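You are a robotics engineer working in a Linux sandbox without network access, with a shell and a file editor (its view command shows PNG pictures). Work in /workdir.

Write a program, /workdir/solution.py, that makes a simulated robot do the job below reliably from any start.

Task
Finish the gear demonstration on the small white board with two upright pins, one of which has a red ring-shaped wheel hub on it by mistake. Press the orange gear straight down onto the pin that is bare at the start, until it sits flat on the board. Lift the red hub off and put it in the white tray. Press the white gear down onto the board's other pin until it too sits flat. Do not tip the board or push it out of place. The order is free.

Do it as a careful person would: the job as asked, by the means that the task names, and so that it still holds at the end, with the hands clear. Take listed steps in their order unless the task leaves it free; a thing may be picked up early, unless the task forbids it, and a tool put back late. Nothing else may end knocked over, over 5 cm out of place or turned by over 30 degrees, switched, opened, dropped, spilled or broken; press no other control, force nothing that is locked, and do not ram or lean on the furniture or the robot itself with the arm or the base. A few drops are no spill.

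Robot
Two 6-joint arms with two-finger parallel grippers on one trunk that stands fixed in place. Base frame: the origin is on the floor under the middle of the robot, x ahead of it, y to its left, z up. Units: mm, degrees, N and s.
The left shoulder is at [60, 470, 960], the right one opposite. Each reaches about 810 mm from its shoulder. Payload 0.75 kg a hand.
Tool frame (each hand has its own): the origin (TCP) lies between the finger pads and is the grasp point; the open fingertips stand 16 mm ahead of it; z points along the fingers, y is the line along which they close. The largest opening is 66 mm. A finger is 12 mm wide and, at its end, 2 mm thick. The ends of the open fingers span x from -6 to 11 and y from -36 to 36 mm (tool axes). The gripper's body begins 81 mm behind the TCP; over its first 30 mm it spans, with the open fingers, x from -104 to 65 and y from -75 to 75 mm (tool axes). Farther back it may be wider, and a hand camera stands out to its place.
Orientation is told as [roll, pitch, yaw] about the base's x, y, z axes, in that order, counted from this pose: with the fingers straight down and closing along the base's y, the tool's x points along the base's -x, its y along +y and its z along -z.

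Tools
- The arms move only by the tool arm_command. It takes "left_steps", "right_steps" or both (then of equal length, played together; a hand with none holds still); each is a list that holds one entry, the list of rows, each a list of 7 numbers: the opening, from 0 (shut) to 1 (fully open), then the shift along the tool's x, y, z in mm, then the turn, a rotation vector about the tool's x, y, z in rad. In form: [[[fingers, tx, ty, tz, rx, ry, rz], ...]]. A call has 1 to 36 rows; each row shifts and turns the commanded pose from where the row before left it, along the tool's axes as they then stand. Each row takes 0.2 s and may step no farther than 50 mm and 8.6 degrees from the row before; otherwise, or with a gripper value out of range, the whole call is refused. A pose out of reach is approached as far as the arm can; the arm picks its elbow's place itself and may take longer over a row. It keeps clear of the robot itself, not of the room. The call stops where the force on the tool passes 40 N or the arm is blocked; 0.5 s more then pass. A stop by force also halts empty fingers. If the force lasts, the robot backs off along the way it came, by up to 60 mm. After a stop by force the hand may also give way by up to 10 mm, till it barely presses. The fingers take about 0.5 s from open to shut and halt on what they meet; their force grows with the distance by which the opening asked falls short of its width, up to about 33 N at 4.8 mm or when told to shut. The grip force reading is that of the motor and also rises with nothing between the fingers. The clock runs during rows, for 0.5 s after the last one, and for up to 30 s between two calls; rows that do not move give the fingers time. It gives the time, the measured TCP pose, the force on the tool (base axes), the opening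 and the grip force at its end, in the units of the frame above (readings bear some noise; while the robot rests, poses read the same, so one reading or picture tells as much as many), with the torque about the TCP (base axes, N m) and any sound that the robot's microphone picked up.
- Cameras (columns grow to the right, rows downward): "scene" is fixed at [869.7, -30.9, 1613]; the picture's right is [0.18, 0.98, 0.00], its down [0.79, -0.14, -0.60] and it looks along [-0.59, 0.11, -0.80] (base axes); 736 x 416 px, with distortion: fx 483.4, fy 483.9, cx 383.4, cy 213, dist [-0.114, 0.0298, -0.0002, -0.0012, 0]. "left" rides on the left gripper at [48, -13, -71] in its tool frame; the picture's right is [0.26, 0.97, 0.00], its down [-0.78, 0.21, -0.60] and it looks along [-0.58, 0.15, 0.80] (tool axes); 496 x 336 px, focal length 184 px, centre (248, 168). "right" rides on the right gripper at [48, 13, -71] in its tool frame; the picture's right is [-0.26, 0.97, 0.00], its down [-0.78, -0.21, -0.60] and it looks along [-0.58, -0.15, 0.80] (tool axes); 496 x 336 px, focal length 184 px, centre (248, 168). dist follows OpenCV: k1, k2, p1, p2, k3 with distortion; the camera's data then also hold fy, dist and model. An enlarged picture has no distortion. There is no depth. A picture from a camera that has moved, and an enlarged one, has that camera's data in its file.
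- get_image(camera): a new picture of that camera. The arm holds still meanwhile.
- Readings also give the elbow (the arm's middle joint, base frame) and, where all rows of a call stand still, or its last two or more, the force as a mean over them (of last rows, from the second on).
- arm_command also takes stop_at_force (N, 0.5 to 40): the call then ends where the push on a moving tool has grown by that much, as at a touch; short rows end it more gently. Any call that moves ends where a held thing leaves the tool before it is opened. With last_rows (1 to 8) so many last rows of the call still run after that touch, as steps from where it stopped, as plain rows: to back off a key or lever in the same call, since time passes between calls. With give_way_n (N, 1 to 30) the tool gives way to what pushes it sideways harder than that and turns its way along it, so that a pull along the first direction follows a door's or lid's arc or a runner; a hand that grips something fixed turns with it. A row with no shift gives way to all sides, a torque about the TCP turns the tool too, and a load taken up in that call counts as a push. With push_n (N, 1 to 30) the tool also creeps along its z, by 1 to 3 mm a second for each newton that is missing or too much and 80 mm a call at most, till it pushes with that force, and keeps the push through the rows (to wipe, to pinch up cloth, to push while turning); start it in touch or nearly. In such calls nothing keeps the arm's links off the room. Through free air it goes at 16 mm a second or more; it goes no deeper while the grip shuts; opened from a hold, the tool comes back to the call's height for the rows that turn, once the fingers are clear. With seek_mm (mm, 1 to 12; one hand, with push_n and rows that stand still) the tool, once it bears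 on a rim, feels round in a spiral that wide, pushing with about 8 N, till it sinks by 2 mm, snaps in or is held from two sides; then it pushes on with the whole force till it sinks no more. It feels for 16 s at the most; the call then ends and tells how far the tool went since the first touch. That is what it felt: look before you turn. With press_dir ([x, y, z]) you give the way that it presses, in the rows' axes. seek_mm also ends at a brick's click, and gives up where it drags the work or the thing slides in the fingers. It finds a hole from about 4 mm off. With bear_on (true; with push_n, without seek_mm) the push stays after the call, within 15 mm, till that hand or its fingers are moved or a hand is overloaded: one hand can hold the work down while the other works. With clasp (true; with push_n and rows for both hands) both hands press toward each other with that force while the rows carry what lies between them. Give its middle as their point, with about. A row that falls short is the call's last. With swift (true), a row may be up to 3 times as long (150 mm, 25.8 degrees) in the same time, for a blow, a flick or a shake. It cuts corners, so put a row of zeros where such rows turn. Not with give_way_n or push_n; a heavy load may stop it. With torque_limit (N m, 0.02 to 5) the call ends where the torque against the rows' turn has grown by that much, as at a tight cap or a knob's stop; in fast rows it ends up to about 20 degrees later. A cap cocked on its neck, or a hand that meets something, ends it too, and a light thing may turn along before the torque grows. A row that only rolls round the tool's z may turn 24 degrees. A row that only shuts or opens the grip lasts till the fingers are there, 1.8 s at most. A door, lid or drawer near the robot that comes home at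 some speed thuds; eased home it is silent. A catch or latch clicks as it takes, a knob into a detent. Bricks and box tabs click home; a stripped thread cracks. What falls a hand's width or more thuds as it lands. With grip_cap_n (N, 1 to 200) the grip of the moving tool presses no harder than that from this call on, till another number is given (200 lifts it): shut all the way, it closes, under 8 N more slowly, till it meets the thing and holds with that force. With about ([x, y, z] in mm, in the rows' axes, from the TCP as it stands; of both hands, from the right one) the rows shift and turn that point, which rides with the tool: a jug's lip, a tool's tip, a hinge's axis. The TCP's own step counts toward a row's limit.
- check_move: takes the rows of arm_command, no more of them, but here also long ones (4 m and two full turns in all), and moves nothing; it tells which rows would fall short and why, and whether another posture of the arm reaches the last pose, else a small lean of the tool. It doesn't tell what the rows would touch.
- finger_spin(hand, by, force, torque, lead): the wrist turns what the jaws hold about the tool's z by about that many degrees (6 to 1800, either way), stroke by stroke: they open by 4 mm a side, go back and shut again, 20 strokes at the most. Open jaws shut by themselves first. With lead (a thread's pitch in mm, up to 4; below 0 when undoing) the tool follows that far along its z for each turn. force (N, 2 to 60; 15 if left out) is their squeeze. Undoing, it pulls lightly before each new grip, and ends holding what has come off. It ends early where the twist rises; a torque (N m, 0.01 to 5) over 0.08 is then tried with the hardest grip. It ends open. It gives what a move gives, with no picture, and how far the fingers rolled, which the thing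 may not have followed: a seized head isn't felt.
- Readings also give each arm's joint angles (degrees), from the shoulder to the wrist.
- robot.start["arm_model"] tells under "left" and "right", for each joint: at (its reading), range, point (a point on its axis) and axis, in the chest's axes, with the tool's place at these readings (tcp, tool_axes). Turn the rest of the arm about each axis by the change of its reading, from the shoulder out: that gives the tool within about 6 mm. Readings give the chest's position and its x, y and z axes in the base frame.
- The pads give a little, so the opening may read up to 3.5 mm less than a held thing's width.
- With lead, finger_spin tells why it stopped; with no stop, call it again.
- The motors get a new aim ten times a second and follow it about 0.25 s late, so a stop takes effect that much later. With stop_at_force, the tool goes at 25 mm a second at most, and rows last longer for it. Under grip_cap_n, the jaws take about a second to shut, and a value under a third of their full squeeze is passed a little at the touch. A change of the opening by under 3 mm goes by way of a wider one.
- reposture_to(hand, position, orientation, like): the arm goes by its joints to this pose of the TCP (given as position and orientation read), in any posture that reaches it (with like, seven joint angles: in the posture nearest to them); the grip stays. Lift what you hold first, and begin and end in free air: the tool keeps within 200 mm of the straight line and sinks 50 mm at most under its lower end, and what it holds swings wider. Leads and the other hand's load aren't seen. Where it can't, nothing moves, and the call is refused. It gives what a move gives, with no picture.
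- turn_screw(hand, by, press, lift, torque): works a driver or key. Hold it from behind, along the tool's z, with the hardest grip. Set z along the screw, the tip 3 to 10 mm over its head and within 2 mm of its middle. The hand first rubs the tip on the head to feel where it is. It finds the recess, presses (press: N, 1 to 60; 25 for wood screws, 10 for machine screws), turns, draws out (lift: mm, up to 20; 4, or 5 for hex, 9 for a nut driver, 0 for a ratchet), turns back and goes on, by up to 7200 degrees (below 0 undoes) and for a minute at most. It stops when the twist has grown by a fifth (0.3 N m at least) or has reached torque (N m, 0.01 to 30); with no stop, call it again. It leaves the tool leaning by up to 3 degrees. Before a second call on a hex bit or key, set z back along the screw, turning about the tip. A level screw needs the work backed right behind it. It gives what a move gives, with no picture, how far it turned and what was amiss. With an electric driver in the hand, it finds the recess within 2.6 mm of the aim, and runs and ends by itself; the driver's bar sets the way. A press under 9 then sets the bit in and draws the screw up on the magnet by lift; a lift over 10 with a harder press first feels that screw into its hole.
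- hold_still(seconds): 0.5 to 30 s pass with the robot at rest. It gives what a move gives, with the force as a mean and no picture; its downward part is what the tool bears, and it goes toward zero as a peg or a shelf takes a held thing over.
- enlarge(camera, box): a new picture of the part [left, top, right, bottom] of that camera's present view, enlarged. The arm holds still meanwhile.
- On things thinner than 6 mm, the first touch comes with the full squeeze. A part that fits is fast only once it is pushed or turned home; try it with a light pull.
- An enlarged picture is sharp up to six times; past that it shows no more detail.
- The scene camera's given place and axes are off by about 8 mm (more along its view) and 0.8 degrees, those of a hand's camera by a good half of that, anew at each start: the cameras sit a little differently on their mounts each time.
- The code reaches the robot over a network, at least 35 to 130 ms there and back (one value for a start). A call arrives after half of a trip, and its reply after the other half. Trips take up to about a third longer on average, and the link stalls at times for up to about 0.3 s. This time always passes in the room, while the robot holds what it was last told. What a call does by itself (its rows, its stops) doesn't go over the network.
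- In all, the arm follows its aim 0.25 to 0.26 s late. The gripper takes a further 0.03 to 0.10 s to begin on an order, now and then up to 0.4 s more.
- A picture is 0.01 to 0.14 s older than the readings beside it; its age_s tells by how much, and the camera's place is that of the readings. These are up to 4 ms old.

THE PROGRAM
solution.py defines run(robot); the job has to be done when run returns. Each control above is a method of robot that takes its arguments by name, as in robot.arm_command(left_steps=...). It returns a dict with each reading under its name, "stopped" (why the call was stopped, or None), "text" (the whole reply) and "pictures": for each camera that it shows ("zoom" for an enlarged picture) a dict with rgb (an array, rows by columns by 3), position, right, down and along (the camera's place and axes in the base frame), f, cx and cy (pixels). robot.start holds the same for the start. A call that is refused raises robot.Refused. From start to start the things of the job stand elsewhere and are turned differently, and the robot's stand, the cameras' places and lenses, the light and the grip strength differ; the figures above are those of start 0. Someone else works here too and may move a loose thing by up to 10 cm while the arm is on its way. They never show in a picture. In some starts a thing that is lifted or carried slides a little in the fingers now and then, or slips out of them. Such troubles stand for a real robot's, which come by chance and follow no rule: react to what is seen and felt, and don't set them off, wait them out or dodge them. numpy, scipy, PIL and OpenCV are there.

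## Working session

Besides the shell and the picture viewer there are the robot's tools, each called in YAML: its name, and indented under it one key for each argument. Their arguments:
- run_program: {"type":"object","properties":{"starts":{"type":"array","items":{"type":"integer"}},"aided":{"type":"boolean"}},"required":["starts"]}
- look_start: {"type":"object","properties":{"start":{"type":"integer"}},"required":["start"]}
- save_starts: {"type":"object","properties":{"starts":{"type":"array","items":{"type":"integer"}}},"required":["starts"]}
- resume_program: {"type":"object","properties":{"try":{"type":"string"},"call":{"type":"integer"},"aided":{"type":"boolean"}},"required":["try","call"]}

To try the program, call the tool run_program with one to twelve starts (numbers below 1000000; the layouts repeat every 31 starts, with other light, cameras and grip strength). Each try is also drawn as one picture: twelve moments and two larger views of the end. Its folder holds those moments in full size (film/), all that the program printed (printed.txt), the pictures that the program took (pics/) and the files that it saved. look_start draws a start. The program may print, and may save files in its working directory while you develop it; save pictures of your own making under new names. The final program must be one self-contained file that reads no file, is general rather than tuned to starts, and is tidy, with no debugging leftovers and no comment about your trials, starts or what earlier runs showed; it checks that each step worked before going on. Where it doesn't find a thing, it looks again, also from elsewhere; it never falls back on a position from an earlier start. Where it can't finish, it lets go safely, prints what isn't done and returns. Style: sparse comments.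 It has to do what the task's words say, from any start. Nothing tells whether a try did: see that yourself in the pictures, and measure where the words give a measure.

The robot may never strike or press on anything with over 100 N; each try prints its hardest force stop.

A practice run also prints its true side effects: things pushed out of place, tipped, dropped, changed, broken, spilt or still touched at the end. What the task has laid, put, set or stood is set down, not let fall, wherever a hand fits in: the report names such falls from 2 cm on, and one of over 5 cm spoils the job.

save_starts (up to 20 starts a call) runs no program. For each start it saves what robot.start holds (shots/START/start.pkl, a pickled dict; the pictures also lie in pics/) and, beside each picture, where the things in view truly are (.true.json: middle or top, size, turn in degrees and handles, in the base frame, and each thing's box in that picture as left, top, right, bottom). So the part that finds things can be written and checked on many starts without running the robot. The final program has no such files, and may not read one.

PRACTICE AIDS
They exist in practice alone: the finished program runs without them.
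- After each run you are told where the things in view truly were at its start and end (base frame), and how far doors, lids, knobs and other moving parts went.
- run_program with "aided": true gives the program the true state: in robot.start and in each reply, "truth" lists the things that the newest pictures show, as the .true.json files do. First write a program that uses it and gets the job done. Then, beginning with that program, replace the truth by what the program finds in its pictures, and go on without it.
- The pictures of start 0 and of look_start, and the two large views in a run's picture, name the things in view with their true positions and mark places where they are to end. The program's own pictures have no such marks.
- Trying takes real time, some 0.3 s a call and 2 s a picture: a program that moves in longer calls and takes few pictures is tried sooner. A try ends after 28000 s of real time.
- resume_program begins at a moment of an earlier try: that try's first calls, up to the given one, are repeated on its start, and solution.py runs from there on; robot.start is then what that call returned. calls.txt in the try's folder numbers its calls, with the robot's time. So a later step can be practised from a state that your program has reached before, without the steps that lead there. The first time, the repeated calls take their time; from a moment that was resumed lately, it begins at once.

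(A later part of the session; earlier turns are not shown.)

run_program:
  starts: [300,301,302,303,304,305,306,307,308,309,310,311]

```text
start 300: the program ran to its end; ended at 174 s after 104 calls; force stops 0; side effects: none; picture: runs/030_start300/film.png
truly, at the start (base frame, mm): bored gear middle [345.0, 19.0, 904.0], turned 6.0 degrees; first gear pin top [450.0, 135.0, 908.0], turned -90.0 degrees; wheel hub middle [508.0, 131.0, 913.0], turned 0.0 degrees; white sorting tray top [470.0, -105.0, 903.0], turned 0.0 degrees; bored gear middle [344.0, 251.0, 904.0], turned 18.0 degrees; second gear pin top [508.0, 135.0, 908.0], turned -90.0 degrees; glue stick middle [590.0, 450.0, 948.0], turned 0.0 degrees; sorting tray middle [470.0, -105.0, 911.0], turned 0.0 degrees; second island drawer middle [436.0, 351.0, 784.0], slid to 0.0 (shut 0.0, open 312.0); gear board middle [480.0, 135.0, 913.0], turned 0.0 degrees; hex driver middle [690.0, 470.0, 910.0], turned 80.0 degrees; third island drawer middle [436.0, -233.0, 784.0], slid to 0.0 (shut 0.0, open 312.0); test dowel middle [790.0, 450.0, 985.0], turned 0.0 degrees; printed cube middle [650.0, 85.0, 914.0], turned 25.0 degrees
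truly, at the end (base frame, mm): bored gear middle [449.0, 134.0, 912.0], turned -1.0 degrees; first gear pin top [450.0, 134.0, 908.0], turned -90.0 degrees; wheel hub middle [471.0, -104.0, 908.0], turned -31.0 degrees; white sorting tray top [470.0, -105.0, 903.0], turned 0.0 degrees; bored gear middle [508.0, 133.0, 912.0], turned 18.0 degrees; second gear pin top [508.0, 134.0, 908.0], turned -90.0 degrees; glue stick middle [590.0, 450.0, 948.0], turned 0.0 degrees; white printer model dial middle [615.0, -475.0, 940.0], turned to -0.0 degrees (shut 0.0, open 60.0); gear board middle [480.0, 134.0, 913.0], turned 0.0 degrees; wheel hub rib middle [481.0, -110.0, 910.0], slid to -0.0 (shut 0.0, open 2.0); sorting tray middle [470.0, -105.0, 911.0], turned 0.0 degrees; white printer bed carriage middle [673.0, -625.0, 1021.0], slid to -0.0 (shut -50.0, open 30.0); white printer build plate middle [673.0, -625.0, 1057.0], turned -90.0 degrees
truly, parts that move: second island drawer slides from 0 (shut) to 312 (open) mm: 0 at the start, 0 to 0 on the way, 0 at the end; third island drawer slides from 0 (shut) to 312 (open) mm: 0 at the start, 0 to 0 on the way, 0 at the end; white printer bed carriage slides from -50 (shut) to 30 (open) mm: -0 at the start, -0 to -0 on the way, -0 at the end; wheel hub rib slides from 0 (shut) to 2 (open) mm: -0 at the start, -0 to -0 on the way, -0 at the end; white printer model dial turns from 0 (shut) to 60 (open) degrees: -0 at the start, -0 to -0 on the way, -0 at the end
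Done: both gears sit on their pins and the hub is in the tray.

start 301: the program ran to its end; ended at 144 s after 96 calls; force stops 0; side effects: none; picture: runs/030_start301/film.png
truly, at the start (base frame, mm): bored gear middle [539.0, -178.0, 904.0], turned 5.0 degrees; first gear pin top [500.0, -72.0, 908.0], turned -90.0 degrees; wheel hub middle [558.0, -74.0, 913.0], turned 0.0 degrees; white sorting tray top [520.0, -312.0, 903.0], turned 0.0 degrees; bored gear middle [458.0, 151.0, 904.0], turned -121.0 degrees; second gear pin top [558.0, -72.0, 908.0], turned -90.0 degrees; gear board middle [530.0, -72.0, 913.0], turned 0.0 degrees; sorting tray middle [520.0, -312.0, 911.0], turned 0.0 degrees; second island drawer middle [486.0, 201.0, 784.0], slid to 0.0 (shut 0.0, open 312.0); third island drawer middle [486.0, -383.0, 784.0], slid to 0.0 (shut 0.0, open 312.0); glue stick middle [640.0, 300.0, 948.0], turned 0.0 degrees
truly, at the end (base frame, mm): bored gear middle [498.0, -72.0, 912.0], turned 14.0 degrees; first gear pin top [499.0, -72.0, 908.0], turned -90.0 degrees; wheel hub middle [521.0, -313.0, 908.0], turned -23.0 degrees; white sorting tray top [520.0, -312.0, 903.0], turned 0.0 degrees; bored gear middle [557.0, -72.0, 912.0], turned -154.0 degrees; second gear pin top [557.0, -72.0, 908.0], turned -90.0 degrees; sorting tray middle [520.0, -312.0, 911.0], turned 0.0 degrees; third island drawer middle [486.0, -383.0, 784.0], slid to 0.0 (shut 0.0, open 312.0); glue stick middle [640.0, 300.0, 948.0], turned 0.0 degrees; second island drawer middle [486.0, 201.0, 784.0], slid to 0.0 (shut 0.0, open 312.0); gear board middle [529.0, -72.0, 913.0], turned 0.0 degrees
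truly, parts that move: second island drawer slides from 0 (shut) to 312 (open) mm: 0 at the start, 0 to 0 on the way, 0 at the end; third island drawer slides from 0 (shut) to 312 (open) mm: 0 at the start, 0 to 0 on the way, 0 at the end; third pull-out board slides from 0 (shut) to 300 (open) mm: 0 at the start, 0 to 0 on the way, 0 at the end; wheel hub rib slides from 0 (shut) to 2 (open) mm: -0 at the start, -0 to -0 on the way, -0 at the end; second pull-out board slides from 0 (shut) to 300 (open) mm: 0 at the start, 0 to 0 on the way, 0 at the end
Done: both gears sit on their pins and the hub is in the tray.

start 302: the program ran to its end; ended at 145 s after 95 calls; force stops 0; side effects: none; picture: runs/030_start302/film.png
truly, at the start (base frame, mm): bored gear middle [403.0, 15.0, 904.0], turned 85.0 degrees; first gear pin top [389.0, 120.0, 908.0], turned -90.0 degrees; wheel hub middle [447.0, 116.0, 913.0], turned 0.0 degrees; white sorting tray top [409.0, -120.0, 903.0], turned 0.0 degrees; bored gear middle [360.0, 208.0, 904.0], turned 160.0 degrees; second gear pin top [447.0, 120.0, 908.0], turned -90.0 degrees; gear board middle [419.0, 120.0, 913.0], turned 0.0 degrees; sorting tray middle [409.0, -120.0, 911.0], turned 0.0 degrees; printed cube middle [589.0, 70.0, 914.0], turned 25.0 degrees; second island drawer middle [436.0, 301.0, 784.0], slid to 0.0 (shut 0.0, open 312.0); glue stick middle [590.0, 400.0, 948.0], turned 0.0 degrees; printed cube middle [659.0, -20.0, 914.0], turned 50.0 degrees; third island drawer middle [436.0, -283.0, 784.0], slid to 0.0 (shut 0.0, open 312.0)
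truly, at the end (base frame, mm): bored gear middle [387.0, 120.0, 912.0], turned 92.0 degrees; first gear pin top [388.0, 120.0, 908.0], turned -91.0 degrees; wheel hub middle [410.0, -120.0, 908.0], turned -26.0 degrees; white sorting tray top [409.0, -120.0, 903.0], turned 0.0 degrees; bored gear middle [446.0, 119.0, 912.0], turned 173.0 degrees; second gear pin top [446.0, 119.0, 908.0], turned -91.0 degrees; glue stick middle [590.0, 400.0, 948.0], turned 0.0 degrees; second island drawer middle [436.0, 301.0, 784.0], slid to 0.0 (shut 0.0, open 312.0); third island drawer middle [436.0, -283.0, 784.0], slid to 0.0 (shut 0.0, open 312.0); sorting tray middle [409.0, -120.0, 911.0], turned 0.0 degrees; gear board middle [418.0, 119.0, 913.0], turned -1.0 degrees; white printer model dial middle [615.0, -525.0, 940.0], turned to -0.0 degrees (shut 0.0, open 60.0); hex driver middle [690.0, 420.0, 910.0], turned 80.0 degrees
truly, parts that move: second island drawer slides from 0 (shut) to 312 (open) mm: 0 at the start, 0 to 0 on the way, 0 at the end; third island drawer slides from 0 (shut) to 312 (open) mm: 0 at the start, 0 to 0 on the way, 0 at the end; white printer model dial turns from 0 (shut) to 60 (open) degrees: -0 at the start, -0 to -0 on the way, -0 at the end; wheel hub rib slides from 0 (shut) to 2 (open) mm: -0 at the start, -0 to -0 on the way, -0 at the end
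Done: both gears sit on their pins and the hub is in the tray.

start 303: the program ran to its end; ended at 162 s after 103 calls; force stops 0; side effects: none; picture: runs/030_start303/film.png
truly, at the start (base frame, mm): bored gear middle [416.0, -17.0, 904.0], turned 83.0 degrees; first gear pin top [500.0, 80.0, 908.0], turned -90.0 degrees; wheel hub middle [558.0, 76.0, 913.0], turned 0.0 degrees; white sorting tray top [520.0, -160.0, 903.0], turned 0.0 degrees; bored gear middle [470.0, 225.0, 904.0], turned -142.0 degrees; second gear pin top [558.0, 80.0, 908.0], turned -90.0 degrees; sorting tray middle [520.0, -160.0, 911.0], turned 0.0 degrees; gear board middle [530.0, 80.0, 913.0], turned 0.0 degrees; third island drawer middle [486.0, -283.0, 784.0], slid to 0.0 (shut 0.0, open 312.0); second island drawer middle [486.0, 301.0, 784.0], slid to 0.0 (shut 0.0, open 312.0)
truly, at the end (base frame, mm): bored gear middle [499.0, 79.0, 912.0], turned 97.0 degrees; first gear pin top [500.0, 80.0, 908.0], turned -90.0 degrees; wheel hub middle [521.0, -163.0, 908.0], turned -26.0 degrees; white sorting tray top [520.0, -160.0, 903.0], turned 0.0 degrees; bored gear middle [558.0, 80.0, 912.0], turned -147.0 degrees; second gear pin top [558.0, 80.0, 908.0], turned -90.0 degrees; glue stick middle [640.0, 400.0, 948.0], turned 0.0 degrees; second island drawer middle [486.0, 301.0, 784.0], slid to 0.0 (shut 0.0, open 312.0); sorting tray middle [520.0, -160.0, 911.0], turned 0.0 degrees; third island drawer middle [486.0, -283.0, 784.0], slid to 0.0 (shut 0.0, open 312.0); white printer model dial middle [665.0, -525.0, 940.0], turned to -0.0 degrees (shut 0.0, open 60.0); gear board middle [530.0, 80.0, 913.0], turned 0.0 degrees
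truly, parts that move: third island drawer slides from 0 (shut) to 312 (open) mm: 0 at the start, 0 to 0 on the way, 0 at the end; second island drawer slides from 0 (shut) to 312 (open) mm: 0 at the start, 0 to 0 on the way, 0 at the end; white printer model dial turns from 0 (shut) to 60 (open) degrees: -0 at the start, -0 to -0 on the way, -0 at the end; second pull-out board slides from 0 (shut) to 300 (open) mm: 0 at the start, 0 to 0 on the way, 0 at the end; wheel hub rib slides from 0 (shut) to 2 (open) mm: -0 at the start, -0 to -0 on the way, -0 at the end; third pull-out board slides from 0 (shut) to 300 (open) mm: 0 at the start, 0 to 0 on the way, 0 at the end
Done: both gears sit on their pins and the hub is in the tray.

start 304: the program ran to its end; ended at 178 s after 106 calls; force stops 0; side effects: none; picture: runs/030_start304/film.png
truly, at the start (base frame, mm): bored gear middle [348.0, 17.0, 904.0], turned -164.0 degrees; first gear pin top [455.0, 120.0, 908.0], turned -90.0 degrees; wheel hub middle [513.0, 116.0, 913.0], turned 0.0 degrees; white sorting tray top [475.0, -120.0, 903.0], turned 0.0 degrees; bored gear middle [444.0, 223.0, 904.0], turned 99.0 degrees; second gear pin top [513.0, 120.0, 908.0], turned -90.0 degrees; gear board middle [485.0, 120.0, 913.0], turned 0.0 degrees; sorting tray middle [475.0, -120.0, 911.0], turned 0.0 degrees; second island drawer middle [486.0, 301.0, 784.0], slid to 0.0 (shut 0.0, open 312.0); glue stick middle [640.0, 400.0, 948.0], turned 0.0 degrees; printed cube middle [655.0, 70.0, 914.0], turned 25.0 degrees; third island drawer middle [486.0, -283.0, 784.0], slid to 0.0 (shut 0.0, open 312.0); second pull-out board middle [528.0, 301.0, 681.0], slid to 0.0 (shut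 0.0, open 300.0); hex driver middle [740.0, 420.0, 910.0], turned 80.0 degrees
truly, at the end (base frame, mm): bored gear middle [455.0, 119.0, 912.0], turned -121.0 degrees; first gear pin top [455.0, 119.0, 908.0], turned -91.0 degrees; wheel hub middle [477.0, -118.0, 908.0], turned -29.0 degrees; white sorting tray top [475.0, -120.0, 903.0], turned 0.0 degrees; bored gear middle [512.0, 117.0, 912.0], turned 160.0 degrees; second gear pin top [513.0, 118.0, 908.0], turned -91.0 degrees; second island drawer middle [486.0, 301.0, 784.0], slid to 0.0 (shut 0.0, open 312.0); third island drawer middle [486.0, -283.0, 784.0], slid to 0.0 (shut 0.0, open 312.0); sorting tray middle [475.0, -120.0, 911.0], turned 0.0 degrees; wheel hub rib middle [488.0, -124.0, 910.0], slid to -0.0 (shut 0.0, open 2.0); gear board middle [485.0, 118.0, 913.0], turned -1.0 degrees; white printer model dial middle [665.0, -525.0, 940.0], turned to -0.0 degrees (shut 0.0, open 60.0)
truly, parts that move: second island drawer slides from 0 (shut) to 312 (open) mm: 0 at the start, 0 to 0 on the way, 0 at the end; third island drawer slides from 0 (shut) to 312 (open) mm: 0 at the start, 0 to 0 on the way, 0 at the end; second pull-out board slides from 0 (shut) to 300 (open) mm: 0 at the start, 0 to 0 on the way, 0 at the end; white printer model dial turns from 0 (shut) to 60 (open) degrees: -0 at the start, -0 to -0 on the way, -0 at the end; wheel hub rib slides from 0 (shut) to 2 (open) mm: -0 at the start, -0 to -0 on the way, -0 at the end; third pull-out board slides from 0 (shut) to 300 (open) mm: 0 at the start, 0 to 0 on the way, 0 at the end
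Done: both gears sit on their pins and the hub is in the tray.

start 305: the program ran to its end; ended at 130 s after 82 calls; force stops 0; side effects: none; picture: runs/030_start305/film.png
truly, at the start (base frame, mm): bored gear middle [424.0, 87.0, 904.0], turned -93.0 degrees; first gear pin top [399.0, 170.0, 908.0], turned -90.0 degrees; wheel hub middle [457.0, 166.0, 913.0], turned 0.0 degrees; white sorting tray top [419.0, -70.0, 903.0], turned 0.0 degrees; bored gear middle [435.0, 275.0, 904.0], turned -157.0 degrees; second gear pin top [457.0, 170.0, 908.0], turned -90.0 degrees; sorting tray middle [419.0, -70.0, 911.0], turned 0.0 degrees; gear board middle [429.0, 170.0, 913.0], turned 0.0 degrees; second island drawer middle [486.0, 351.0, 784.0], slid to 0.0 (shut 0.0, open 312.0); glue stick middle [640.0, 450.0, 948.0], turned 0.0 degrees; printed cube middle [599.0, 120.0, 914.0], turned 25.0 degrees; third island drawer middle [486.0, -233.0, 784.0], slid to 0.0 (shut 0.0, open 312.0); printed cube middle [669.0, 30.0, 914.0], turned 50.0 degrees; second pull-out board middle [528.0, 351.0, 681.0], slid to 0.0 (shut 0.0, open 300.0); hex driver middle [740.0, 470.0, 910.0], turned 80.0 degrees
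truly, at the end (base frame, mm): bored gear middle [396.0, 170.0, 912.0], turned -88.0 degrees; first gear pin top [398.0, 170.0, 908.0], turned -90.0 degrees; wheel hub middle [419.0, -75.0, 908.0], turned -18.0 degrees; white sorting tray top [419.0, -70.0, 903.0], turned 0.0 degrees; bored gear middle [456.0, 169.0, 912.0], turned -164.0 degrees; second gear pin top [456.0, 170.0, 908.0], turned -90.0 degrees; gear board middle [428.0, 170.0, 913.0], turned 0.0 degrees; white printer model dial middle [665.0, -475.0, 940.0], turned to -0.0 degrees (shut 0.0, open 60.0); wheel hub rib middle [430.0, -79.0, 910.0], slid to -0.0 (shut 0.0, open 2.0); third island drawer middle [486.0, -233.0, 784.0], slid to 0.0 (shut 0.0, open 312.0); sorting tray middle [419.0, -70.0, 911.0], turned 0.0 degrees; printed cube middle [599.0, 120.0, 914.0], turned 25.0 degrees
truly, parts that move: second island drawer slides from 0 (shut) to 312 (open) mm: 0 at the start, 0 to 0 on the way, 0 at the end; third island drawer slides from 0 (shut) to 312 (open) mm: 0 at the start, 0 to 0 on the way, 0 at the end; second pull-out board slides from 0 (shut) to 300 (open) mm: 0 at the start, 0 to 0 on the way, 0 at the end; white printer model dial turns from 0 (shut) to 60 (open) degrees: -0 at the start, -0 to -0 on the way, -0 at the end; wheel hub rib slides from 0 (shut) to 2 (open) mm: -0 at the start, -0 to -0 on the way, -0 at the end; third pull-out board slides from 0 (shut) to 300 (open) mm: 0 at the start, 0 to 0 on the way, 0 at the end
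Done: both gears sit on their pins and the hub is in the tray.

start 306: the program ran to its end; ended at 105 s after 71 calls; force stops 0; side effects: none; picture: runs/030_start306/film.png
truly, at the start (base frame, mm): bored gear middle [329.0, 99.0, 904.0], turned 117.0 degrees; first gear pin top [419.0, 170.0, 908.0], turned -90.0 degrees; wheel hub middle [477.0, 166.0, 913.0], turned 0.0 degrees; white sorting tray top [439.0, -70.0, 903.0], turned 0.0 degrees; bored gear middle [441.0, 331.0, 904.0], turned -103.0 degrees; second gear pin top [477.0, 170.0, 908.0], turned -90.0 degrees; white printer model dial middle [615.0, -475.0, 940.0], turned to -0.0 degrees (shut 0.0, open 60.0); white printer bed carriage middle [673.0, -625.0, 1021.0], slid to -0.0 (shut -50.0, open 30.0); gear board middle [449.0, 170.0, 913.0], turned 0.0 degrees; white printer build plate middle [673.0, -625.0, 1057.0], turned -90.0 degrees; third island drawer middle [436.0, -233.0, 784.0], slid to 0.0 (shut 0.0, open 312.0); white printer gantry middle [658.0, -625.0, 1232.0], slid to -0.0 (shut -100.0, open 10.0); sorting tray middle [439.0, -70.0, 911.0], turned 0.0 degrees; second island drawer middle [436.0, 351.0, 784.0], slid to 0.0 (shut 0.0, open 312.0); glue stick middle [590.0, 450.0, 948.0], turned 0.0 degrees; printed cube middle [619.0, 120.0, 914.0], turned 25.0 degrees
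truly, at the end (base frame, mm): bored gear middle [418.0, 170.0, 912.0], turned 129.0 degrees; first gear pin top [418.0, 170.0, 908.0], turned -90.0 degrees; wheel hub middle [435.0, -75.0, 908.0], turned -15.0 degrees; white sorting tray top [439.0, -70.0, 903.0], turned 0.0 degrees; bored gear middle [475.0, 170.0, 912.0], turned -111.0 degrees; second gear pin top [476.0, 170.0, 908.0], turned -90.0 degrees; glue stick middle [590.0, 450.0, 948.0], turned 0.0 degrees; gear board middle [448.0, 170.0, 913.0], turned 0.0 degrees; white printer model dial middle [615.0, -475.0, 940.0], turned to -0.0 degrees (shut 0.0, open 60.0); third island drawer middle [436.0, -233.0, 784.0], slid to 0.0 (shut 0.0, open 312.0); wheel hub rib middle [447.0, -78.0, 910.0], slid to -0.0 (shut 0.0, open 2.0); sorting tray middle [439.0, -70.0, 911.0], turned 0.0 degrees; hex driver middle [690.0, 470.0, 910.0], turned 80.0 degrees; white printer bed carriage middle [673.0, -625.0, 1021.0], slid to -0.0 (shut -50.0, open 30.0); white printer build plate middle [673.0, -625.0, 1057.0], turned -90.0 degrees; white printer gantry middle [658.0, -625.0, 1232.0], slid to -0.0 (shut -100.0, open 10.0)
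truly, parts that move: white printer model dial turns from 0 (shut) to 60 (open) degrees: -0 at the start, -0 to -0 on the way, -0 at the end; white printer bed carriage slides from -50 (shut) to 30 (open) mm: -0 at the start, -0 to -0 on the way, -0 at the end; third island drawer slides from 0 (shut) to 312 (open) mm: 0 at the start, 0 to 0 on the way, 0 at the end; white printer gantry slides from -100 (shut) to 10 (open) mm: -0 at the start, -0 to -0 on the way, -0 at the end; second island drawer slides from 0 (shut) to 312 (open) mm: 0 at the start, 0 to 0 on the way, 0 at the end; second pull-out board slides from 0 (shut) to 300 (open) mm: 0 at the start, 0 to 0 on the way, 0 at the end; wheel hub rib slides from 0 (shut) to 2 (open) mm: -0 at the start, -0 to -0 on the way, -0 at the end; white printer print head slides from -90 (shut) to 90 (open) mm: 0 at the start, 0 to 0 on the way, 0 at the end
Done: both gears sit on their pins and the hub is in the tray.

start 307: the program ran to its end; ended at 136 s after 78 calls; force stops 0; side effects: none; picture: runs/030_start307/film.png
truly, at the start (base frame, mm): bored gear middle [411.0, -20.0, 904.0], turned -145.0 degrees; first gear pin top [375.0, 70.0, 908.0], turned -90.0 degrees; wheel hub middle [433.0, 66.0, 913.0], turned 0.0 degrees; white sorting tray top [395.0, -170.0, 903.0], turned 0.0 degrees; bored gear middle [330.0, 175.0, 904.0], turned -15.0 degrees; second gear pin top [433.0, 70.0, 908.0], turned -90.0 degrees; sorting tray middle [395.0, -170.0, 911.0], turned 0.0 degrees; gear board middle [405.0, 70.0, 913.0], turned 0.0 degrees; printed cube middle [575.0, 20.0, 914.0], turned 25.0 degrees; second island drawer middle [436.0, 251.0, 784.0], slid to 0.0 (shut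 0.0, open 312.0); printed cube middle [645.0, -70.0, 914.0], turned 50.0 degrees; third island drawer middle [436.0, -333.0, 784.0], slid to 0.0 (shut 0.0, open 312.0); glue stick middle [590.0, 350.0, 948.0], turned 0.0 degrees
truly, at the end (base frame, mm): bored gear middle [374.0, 69.0, 912.0], turned -143.0 degrees; first gear pin top [374.0, 70.0, 908.0], turned -90.0 degrees; wheel hub middle [389.0, -168.0, 908.0], turned -10.0 degrees; white sorting tray top [395.0, -170.0, 903.0], turned 0.0 degrees; bored gear middle [431.0, 69.0, 912.0], turned 4.0 degrees; second gear pin top [432.0, 70.0, 908.0], turned -90.0 degrees; sorting tray middle [395.0, -170.0, 911.0], turned 0.0 degrees; glue stick middle [590.0, 350.0, 948.0], turned 0.0 degrees; third island drawer middle [436.0, -333.0, 784.0], slid to 0.0 (shut 0.0, open 312.0); second island drawer middle [436.0, 251.0, 784.0], slid to 0.0 (shut 0.0, open 312.0); white printer model dial middle [615.0, -575.0, 940.0], turned to -0.0 degrees (shut 0.0, open 60.0); gear board middle [404.0, 70.0, 913.0], turned 0.0 degrees; hex driver middle [690.0, 370.0, 910.0], turned 80.0 degrees; memory stick middle [665.0, -230.0, 905.0], turned 30.0 degrees; third pull-out board middle [478.0, -333.0, 681.0], slid to 0.0 (shut 0.0, open 300.0)
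truly, parts that move: second island drawer slides from 0 (shut) to 312 (open) mm: 0 at the start, 0 to 0 on the way, 0 at the end; third island drawer slides from 0 (shut) to 312 (open) mm: 0 at the start, 0 to 0 on the way, 0 at the end; white printer model dial turns from 0 (shut) to 60 (open) degrees: -0 at the start, -0 to -0 on the way, -0 at the end; third pull-out board slides from 0 (shut) to 300 (open) mm: 0 at the start, 0 to 0 on the way, 0 at the end; second pull-out board slides from 0 (shut) to 300 (open) mm: 0 at the start, 0 to 0 on the way, 0 at the end; wheel hub rib slides from 0 (shut) to 2 (open) mm: -0 at the start, -0 to -0 on the way, -0 at the end
Done: both gears sit on their pins and the hub is in the tray.

start 308: the program ran to its end; ended at 187 s after 111 calls; force stops 0; side effects: none; picture: runs/030_start308/film.png
truly, at the start (base frame, mm): bored gear middle [469.0, 0.0, 904.0], turned -29.0 degrees; first gear pin top [495.0, 120.0, 908.0], turned -90.0 degrees; wheel hub middle [553.0, 116.0, 913.0], turned 0.0 degrees; white sorting tray top [515.0, -120.0, 903.0], turned 0.0 degrees; bored gear middle [533.0, 208.0, 904.0], turned -69.0 degrees; second gear pin top [553.0, 120.0, 908.0], turned -90.0 degrees; gear board middle [525.0, 120.0, 913.0], turned 0.0 degrees; sorting tray middle [515.0, -120.0, 911.0], turned 0.0 degrees; glue stick middle [590.0, 400.0, 948.0], turned 0.0 degrees; second island drawer middle [436.0, 301.0, 784.0], slid to 0.0 (shut 0.0, open 312.0); third island drawer middle [436.0, -283.0, 784.0], slid to 0.0 (shut 0.0, open 312.0); hex driver middle [690.0, 420.0, 910.0], turned 80.0 degrees; printed cube middle [695.0, 70.0, 914.0], turned 25.0 degrees; second pull-out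 board middle [478.0, 301.0, 681.0], slid to 0.0 (shut 0.0, open 300.0)
truly, at the end (base frame, mm): bored gear middle [495.0, 118.0, 912.0], turned -6.0 degrees; first gear pin top [496.0, 118.0, 908.0], turned -90.0 degrees; wheel hub middle [513.0, -122.0, 908.0], turned -25.0 degrees; white sorting tray top [515.0, -120.0, 903.0], turned 0.0 degrees; bored gear middle [554.0, 117.0, 912.0], turned -67.0 degrees; second gear pin top [554.0, 118.0, 908.0], turned -90.0 degrees; glue stick middle [590.0, 400.0, 948.0], turned 0.0 degrees; third island drawer middle [436.0, -283.0, 784.0], slid to 0.0 (shut 0.0, open 312.0); wheel hub rib middle [524.0, -127.0, 910.0], slid to -0.0 (shut 0.0, open 2.0); sorting tray middle [515.0, -120.0, 911.0], turned 0.0 degrees; gear board middle [526.0, 118.0, 913.0], turned 0.0 degrees; hex driver middle [690.0, 420.0, 910.0], turned 80.0 degrees
truly, parts that move: second island drawer slides from 0 (shut) to 312 (open) mm: 0 at the start, 0 to 0 on the way, 0 at the end; third island drawer slides from 0 (shut) to 312 (open) mm: 0 at the start, 0 to 0 on the way, 0 at the end; second pull-out board slides from 0 (shut) to 300 (open) mm: 0 at the start, 0 to 0 on the way, 0 at the end; white printer model dial turns from 0 (shut) to 60 (open) degrees: -0 at the start, -0 to -0 on the way, -0 at the end; wheel hub rib slides from 0 (shut) to 2 (open) mm: -0 at the start, -0 to -0 on the way, -0 at the end; third pull-out board slides from 0 (shut) to 300 (open) mm: 0 at the start, 0 to 0 on the way, 0 at the end
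Done: both gears sit on their pins and the hub is in the tray.

start 309: the program ran to its end; ended at 185 s after 109 calls; force stops 0; side effects: none; picture: runs/030_start309/film.png
truly, at the start (base frame, mm): bored gear middle [538.0, 35.0, 904.0], turned -159.0 degrees; first gear pin top [534.0, 170.0, 908.0], turned -90.0 degrees; wheel hub middle [592.0, 166.0, 913.0], turned 0.0 degrees; white sorting tray top [554.0, -70.0, 903.0], turned 0.0 degrees; bored gear middle [433.0, 300.0, 904.0], turned -77.0 degrees; second gear pin top [592.0, 170.0, 908.0], turned -90.0 degrees; gear board middle [564.0, 170.0, 913.0], turned 0.0 degrees; white printer home button middle [605.0, -823.0, 939.0], slid to -0.0 (shut 0.0, open 3.0); glue stick middle [640.0, 450.0, 948.0], turned 0.0 degrees; white printer bed carriage middle [723.0, -625.0, 1021.0], slid to -0.0 (shut -50.0, open 30.0); white printer build plate middle [723.0, -625.0, 1057.0], turned -90.0 degrees; white printer gantry middle [708.0, -625.0, 1232.0], slid to -0.0 (shut -100.0, open 10.0); printed cube middle [734.0, 120.0, 914.0], turned 25.0 degrees; sorting tray middle [554.0, -70.0, 911.0], turned 0.0 degrees; hex driver middle [740.0, 470.0, 910.0], turned 80.0 degrees
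truly, at the end (base frame, mm): bored gear middle [533.0, 169.0, 912.0], turned -151.0 degrees; first gear pin top [532.0, 169.0, 908.0], turned -90.0 degrees; wheel hub middle [554.0, -69.0, 908.0], turned -37.0 degrees; white sorting tray top [554.0, -70.0, 903.0], turned 0.0 degrees; bored gear middle [590.0, 169.0, 912.0], turned -79.0 degrees; second gear pin top [590.0, 169.0, 908.0], turned -90.0 degrees; second island drawer middle [486.0, 351.0, 784.0], slid to 0.0 (shut 0.0, open 312.0); glue stick middle [640.0, 450.0, 948.0], turned 0.0 degrees; gear board middle [562.0, 169.0, 913.0], turned 0.0 degrees; white printer model dial middle [665.0, -475.0, 940.0], turned to -0.0 degrees (shut 0.0, open 60.0); third island drawer middle [486.0, -233.0, 784.0], slid to 0.0 (shut 0.0, open 312.0); wheel hub rib middle [563.0, -76.0, 910.0], slid to -0.0 (shut 0.0, open 2.0); sorting tray middle [554.0, -70.0, 911.0], turned 0.0 degrees
truly, parts that move: white printer home button slides from 0 (shut) to 3 (open) mm: -0 at the start, -0 to -0 on the way, -0 at the end; white printer bed carriage slides from -50 (shut) to 30 (open) mm: -0 at the start, -0 to -0 on the way, -0 at the end; white printer gantry slides from -100 (shut) to 10 (open) mm: -0 at the start, -0 to -0 on the way, -0 at the end; wheel hub rib slides from 0 (shut) to 2 (open) mm: -0 at the start, -0 to -0 on the way, -0 at the end; second island drawer slides from 0 (shut) to 312 (open) mm: 0 at the start, 0 to 0 on the way, 0 at the end; white printer model dial turns from 0 (shut) to 60 (open) degrees: -0 at the start, -0 to -0 on the way, -0 at the end; third island drawer slides from 0 (shut) to 312 (open) mm: 0 at the start, 0 to 0 on the way, 0 at the end
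Done: both gears sit on their pins and the hub is in the tray.

start 310: the program ran to its end; ended at 157 s after 101 calls; force stops 0; side effects: none; picture: runs/030_start310/film.png
truly, at the start (base frame, mm): bored gear middle [468.0, 84.0, 904.0], turned -20.0 degrees; first gear pin top [533.0, 170.0, 908.0], turned -90.0 degrees; wheel hub middle [591.0, 166.0, 913.0], turned 0.0 degrees; white sorting tray top [553.0, -70.0, 903.0], turned 0.0 degrees; bored gear middle [425.0, 253.0, 904.0], turned 84.0 degrees; second gear pin top [591.0, 170.0, 908.0], turned -90.0 degrees; sorting tray middle [553.0, -70.0, 911.0], turned 0.0 degrees; gear board middle [563.0, 170.0, 913.0], turned 0.0 degrees; second island drawer middle [486.0, 351.0, 784.0], slid to 0.0 (shut 0.0, open 312.0); third island drawer middle [486.0, -233.0, 784.0], slid to 0.0 (shut 0.0, open 312.0); glue stick middle [640.0, 450.0, 948.0], turned 0.0 degrees
truly, at the end (base frame, mm): bored gear middle [531.0, 169.0, 912.0], turned -11.0 degrees; first gear pin top [532.0, 169.0, 908.0], turned -91.0 degrees; wheel hub middle [552.0, -70.0, 908.0], turned -36.0 degrees; white sorting tray top [553.0, -70.0, 903.0], turned 0.0 degrees; bored gear middle [590.0, 168.0, 912.0], turned 95.0 degrees; second gear pin top [590.0, 169.0, 908.0], turned -91.0 degrees; second island drawer middle [486.0, 351.0, 784.0], slid to 0.0 (shut 0.0, open 312.0); glue stick middle [640.0, 450.0, 948.0], turned 0.0 degrees; gear board middle [562.0, 169.0, 913.0], turned -1.0 degrees; white printer model dial middle [665.0, -475.0, 940.0], turned to -0.0 degrees (shut 0.0, open 60.0); third island drawer middle [486.0, -233.0, 784.0], slid to 0.0 (shut 0.0, open 312.0); sorting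 tray middle [553.0, -70.0, 911.0], turned 0.0 degrees; hex driver middle [740.0, 470.0, 910.0], turned 80.0 degrees
truly, parts that move: second island drawer slides from 0 (shut) to 312 (open) mm: 0 at the start, 0 to 0 on the way, 0 at the end; third island drawer slides from 0 (shut) to 312 (open) mm: 0 at the start, 0 to 0 on the way, 0 at the end; white printer model dial turns from 0 (shut) to 60 (open) degrees: -0 at the start, -0 to -0 on the way, -0 at the end; second pull-out board slides from 0 (shut) to 300 (open) mm: 0 at the start, 0 to 0 on the way, 0 at the end; wheel hub rib slides from 0 (shut) to 2 (open) mm: -0 at the start, -0 to -0 on the way, -0 at the end; third pull-out board slides from 0 (shut) to 300 (open) mm: 0 at the start, 0 to 0 on the way, 0 at the end
Done: both gears sit on their pins and the hub is in the tray.

start 311: the program ran to its end; ended at 242 s after 127 calls; force stops 0; side effects: none; picture: runs/030_start311/film.png
truly, at the start (base frame, mm): bored gear middle [379.0, -4.0, 904.0], turned -139.0 degrees; first gear pin top [485.0, 70.0, 908.0], turned -90.0 degrees; wheel hub middle [543.0, 66.0, 913.0], turned 0.0 degrees; white sorting tray top [505.0, -170.0, 903.0], turned 0.0 degrees; bored gear middle [457.0, 235.0, 904.0], turned -24.0 degrees; second gear pin top [543.0, 70.0, 908.0], turned -90.0 degrees; sorting tray middle [505.0, -170.0, 911.0], turned 0.0 degrees; gear board middle [515.0, 70.0, 913.0], turned 0.0 degrees; second island drawer middle [436.0, 251.0, 784.0], slid to 0.0 (shut 0.0, open 312.0); third island drawer middle [436.0, -333.0, 784.0], slid to 0.0 (shut 0.0, open 312.0); glue stick middle [590.0, 350.0, 948.0], turned 0.0 degrees
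truly, at the end (base frame, mm): bored gear middle [485.0, 69.0, 912.0], turned -128.0 degrees; first gear pin top [485.0, 69.0, 908.0], turned -90.0 degrees; wheel hub middle [503.0, -170.0, 908.0], turned -27.0 degrees; white sorting tray top [505.0, -170.0, 903.0], turned 0.0 degrees; bored gear middle [544.0, 68.0, 912.0], turned -34.0 degrees; second gear pin top [543.0, 69.0, 908.0], turned -90.0 degrees; glue stick middle [590.0, 350.0, 948.0], turned 0.0 degrees; third island drawer middle [436.0, -333.0, 784.0], slid to 0.0 (shut 0.0, open 312.0); sorting tray middle [505.0, -170.0, 911.0], turned 0.0 degrees; second island drawer middle [436.0, 251.0, 784.0], slid to 0.0 (shut 0.0, open 312.0); hex driver middle [690.0, 370.0, 910.0], turned 80.0 degrees; gear board middle [515.0, 69.0, 913.0], turned 0.0 degrees; third pull-out board middle [478.0, -333.0, 681.0], slid to 0.0 (shut 0.0, open 300.0)
truly, parts that move: second island drawer slides from 0 (shut) to 312 (open) mm: 0 at the start, 0 to 0 on the way, 0 at the end; third island drawer slides from 0 (shut) to 312 (open) mm: 0 at the start, 0 to 0 on the way, 0 at the end; white printer model dial turns from 0 (shut) to 60 (open) degrees: -0 at the start, -0 to -0 on the way, -0 at the end; third pull-out board slides from 0 (shut) to 300 (open) mm: 0 at the start, 0 to 0 on the way, 0 at the end; second pull-out board slides from 0 (shut) to 300 (open) mm: 0 at the start, 0 to 0 on the way, 0 at the end; wheel hub rib slides from 0 (shut) to 2 (open) mm: -0 at the start, -0 to -0 on the way, -0 at the end
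Done: both gears sit on their pins and the hub is in the tray.
```

```bash
cd /workdir && ls runs/030_start311 runs/030_start311/pics | head -20; head -3 runs/030_start311/calls.txt; grep -il "left the\|thud\|stopp" runs/030*/calls.txt; for d in runs/030*; do echo $d $(grep -c get_image $d/calls.txt) $(ls $d/pics/*scene*.png 2>/dev/null | wc -l); done
```

```text
runs/030_start311:
calls.txt
film
film.png
pics
printed.txt
solution.py

runs/030_start311/pics:
000_left.json
000_left.png
000_right.json
000_right.png
000_scene.json
000_scene.png
003_scene.json
003_scene.png
006_zoom.json
006_zoom.png
007_zoom.json
1 2.3 s arm_command
2 4.7 s arm_command
3 4.8 s get_image
runs/030_start300 4 3
runs/030_start301 3 3
runs/030_start302 3 3
runs/030_start303 3 3
runs/030_start304 4 3
runs/030_start305 3 3
runs/030_start306 3 3
runs/030_start307 3 3
runs/030_start308 5 4
runs/030_start309 5 4
runs/030_start310 3 3
runs/030_start311 3 3
```

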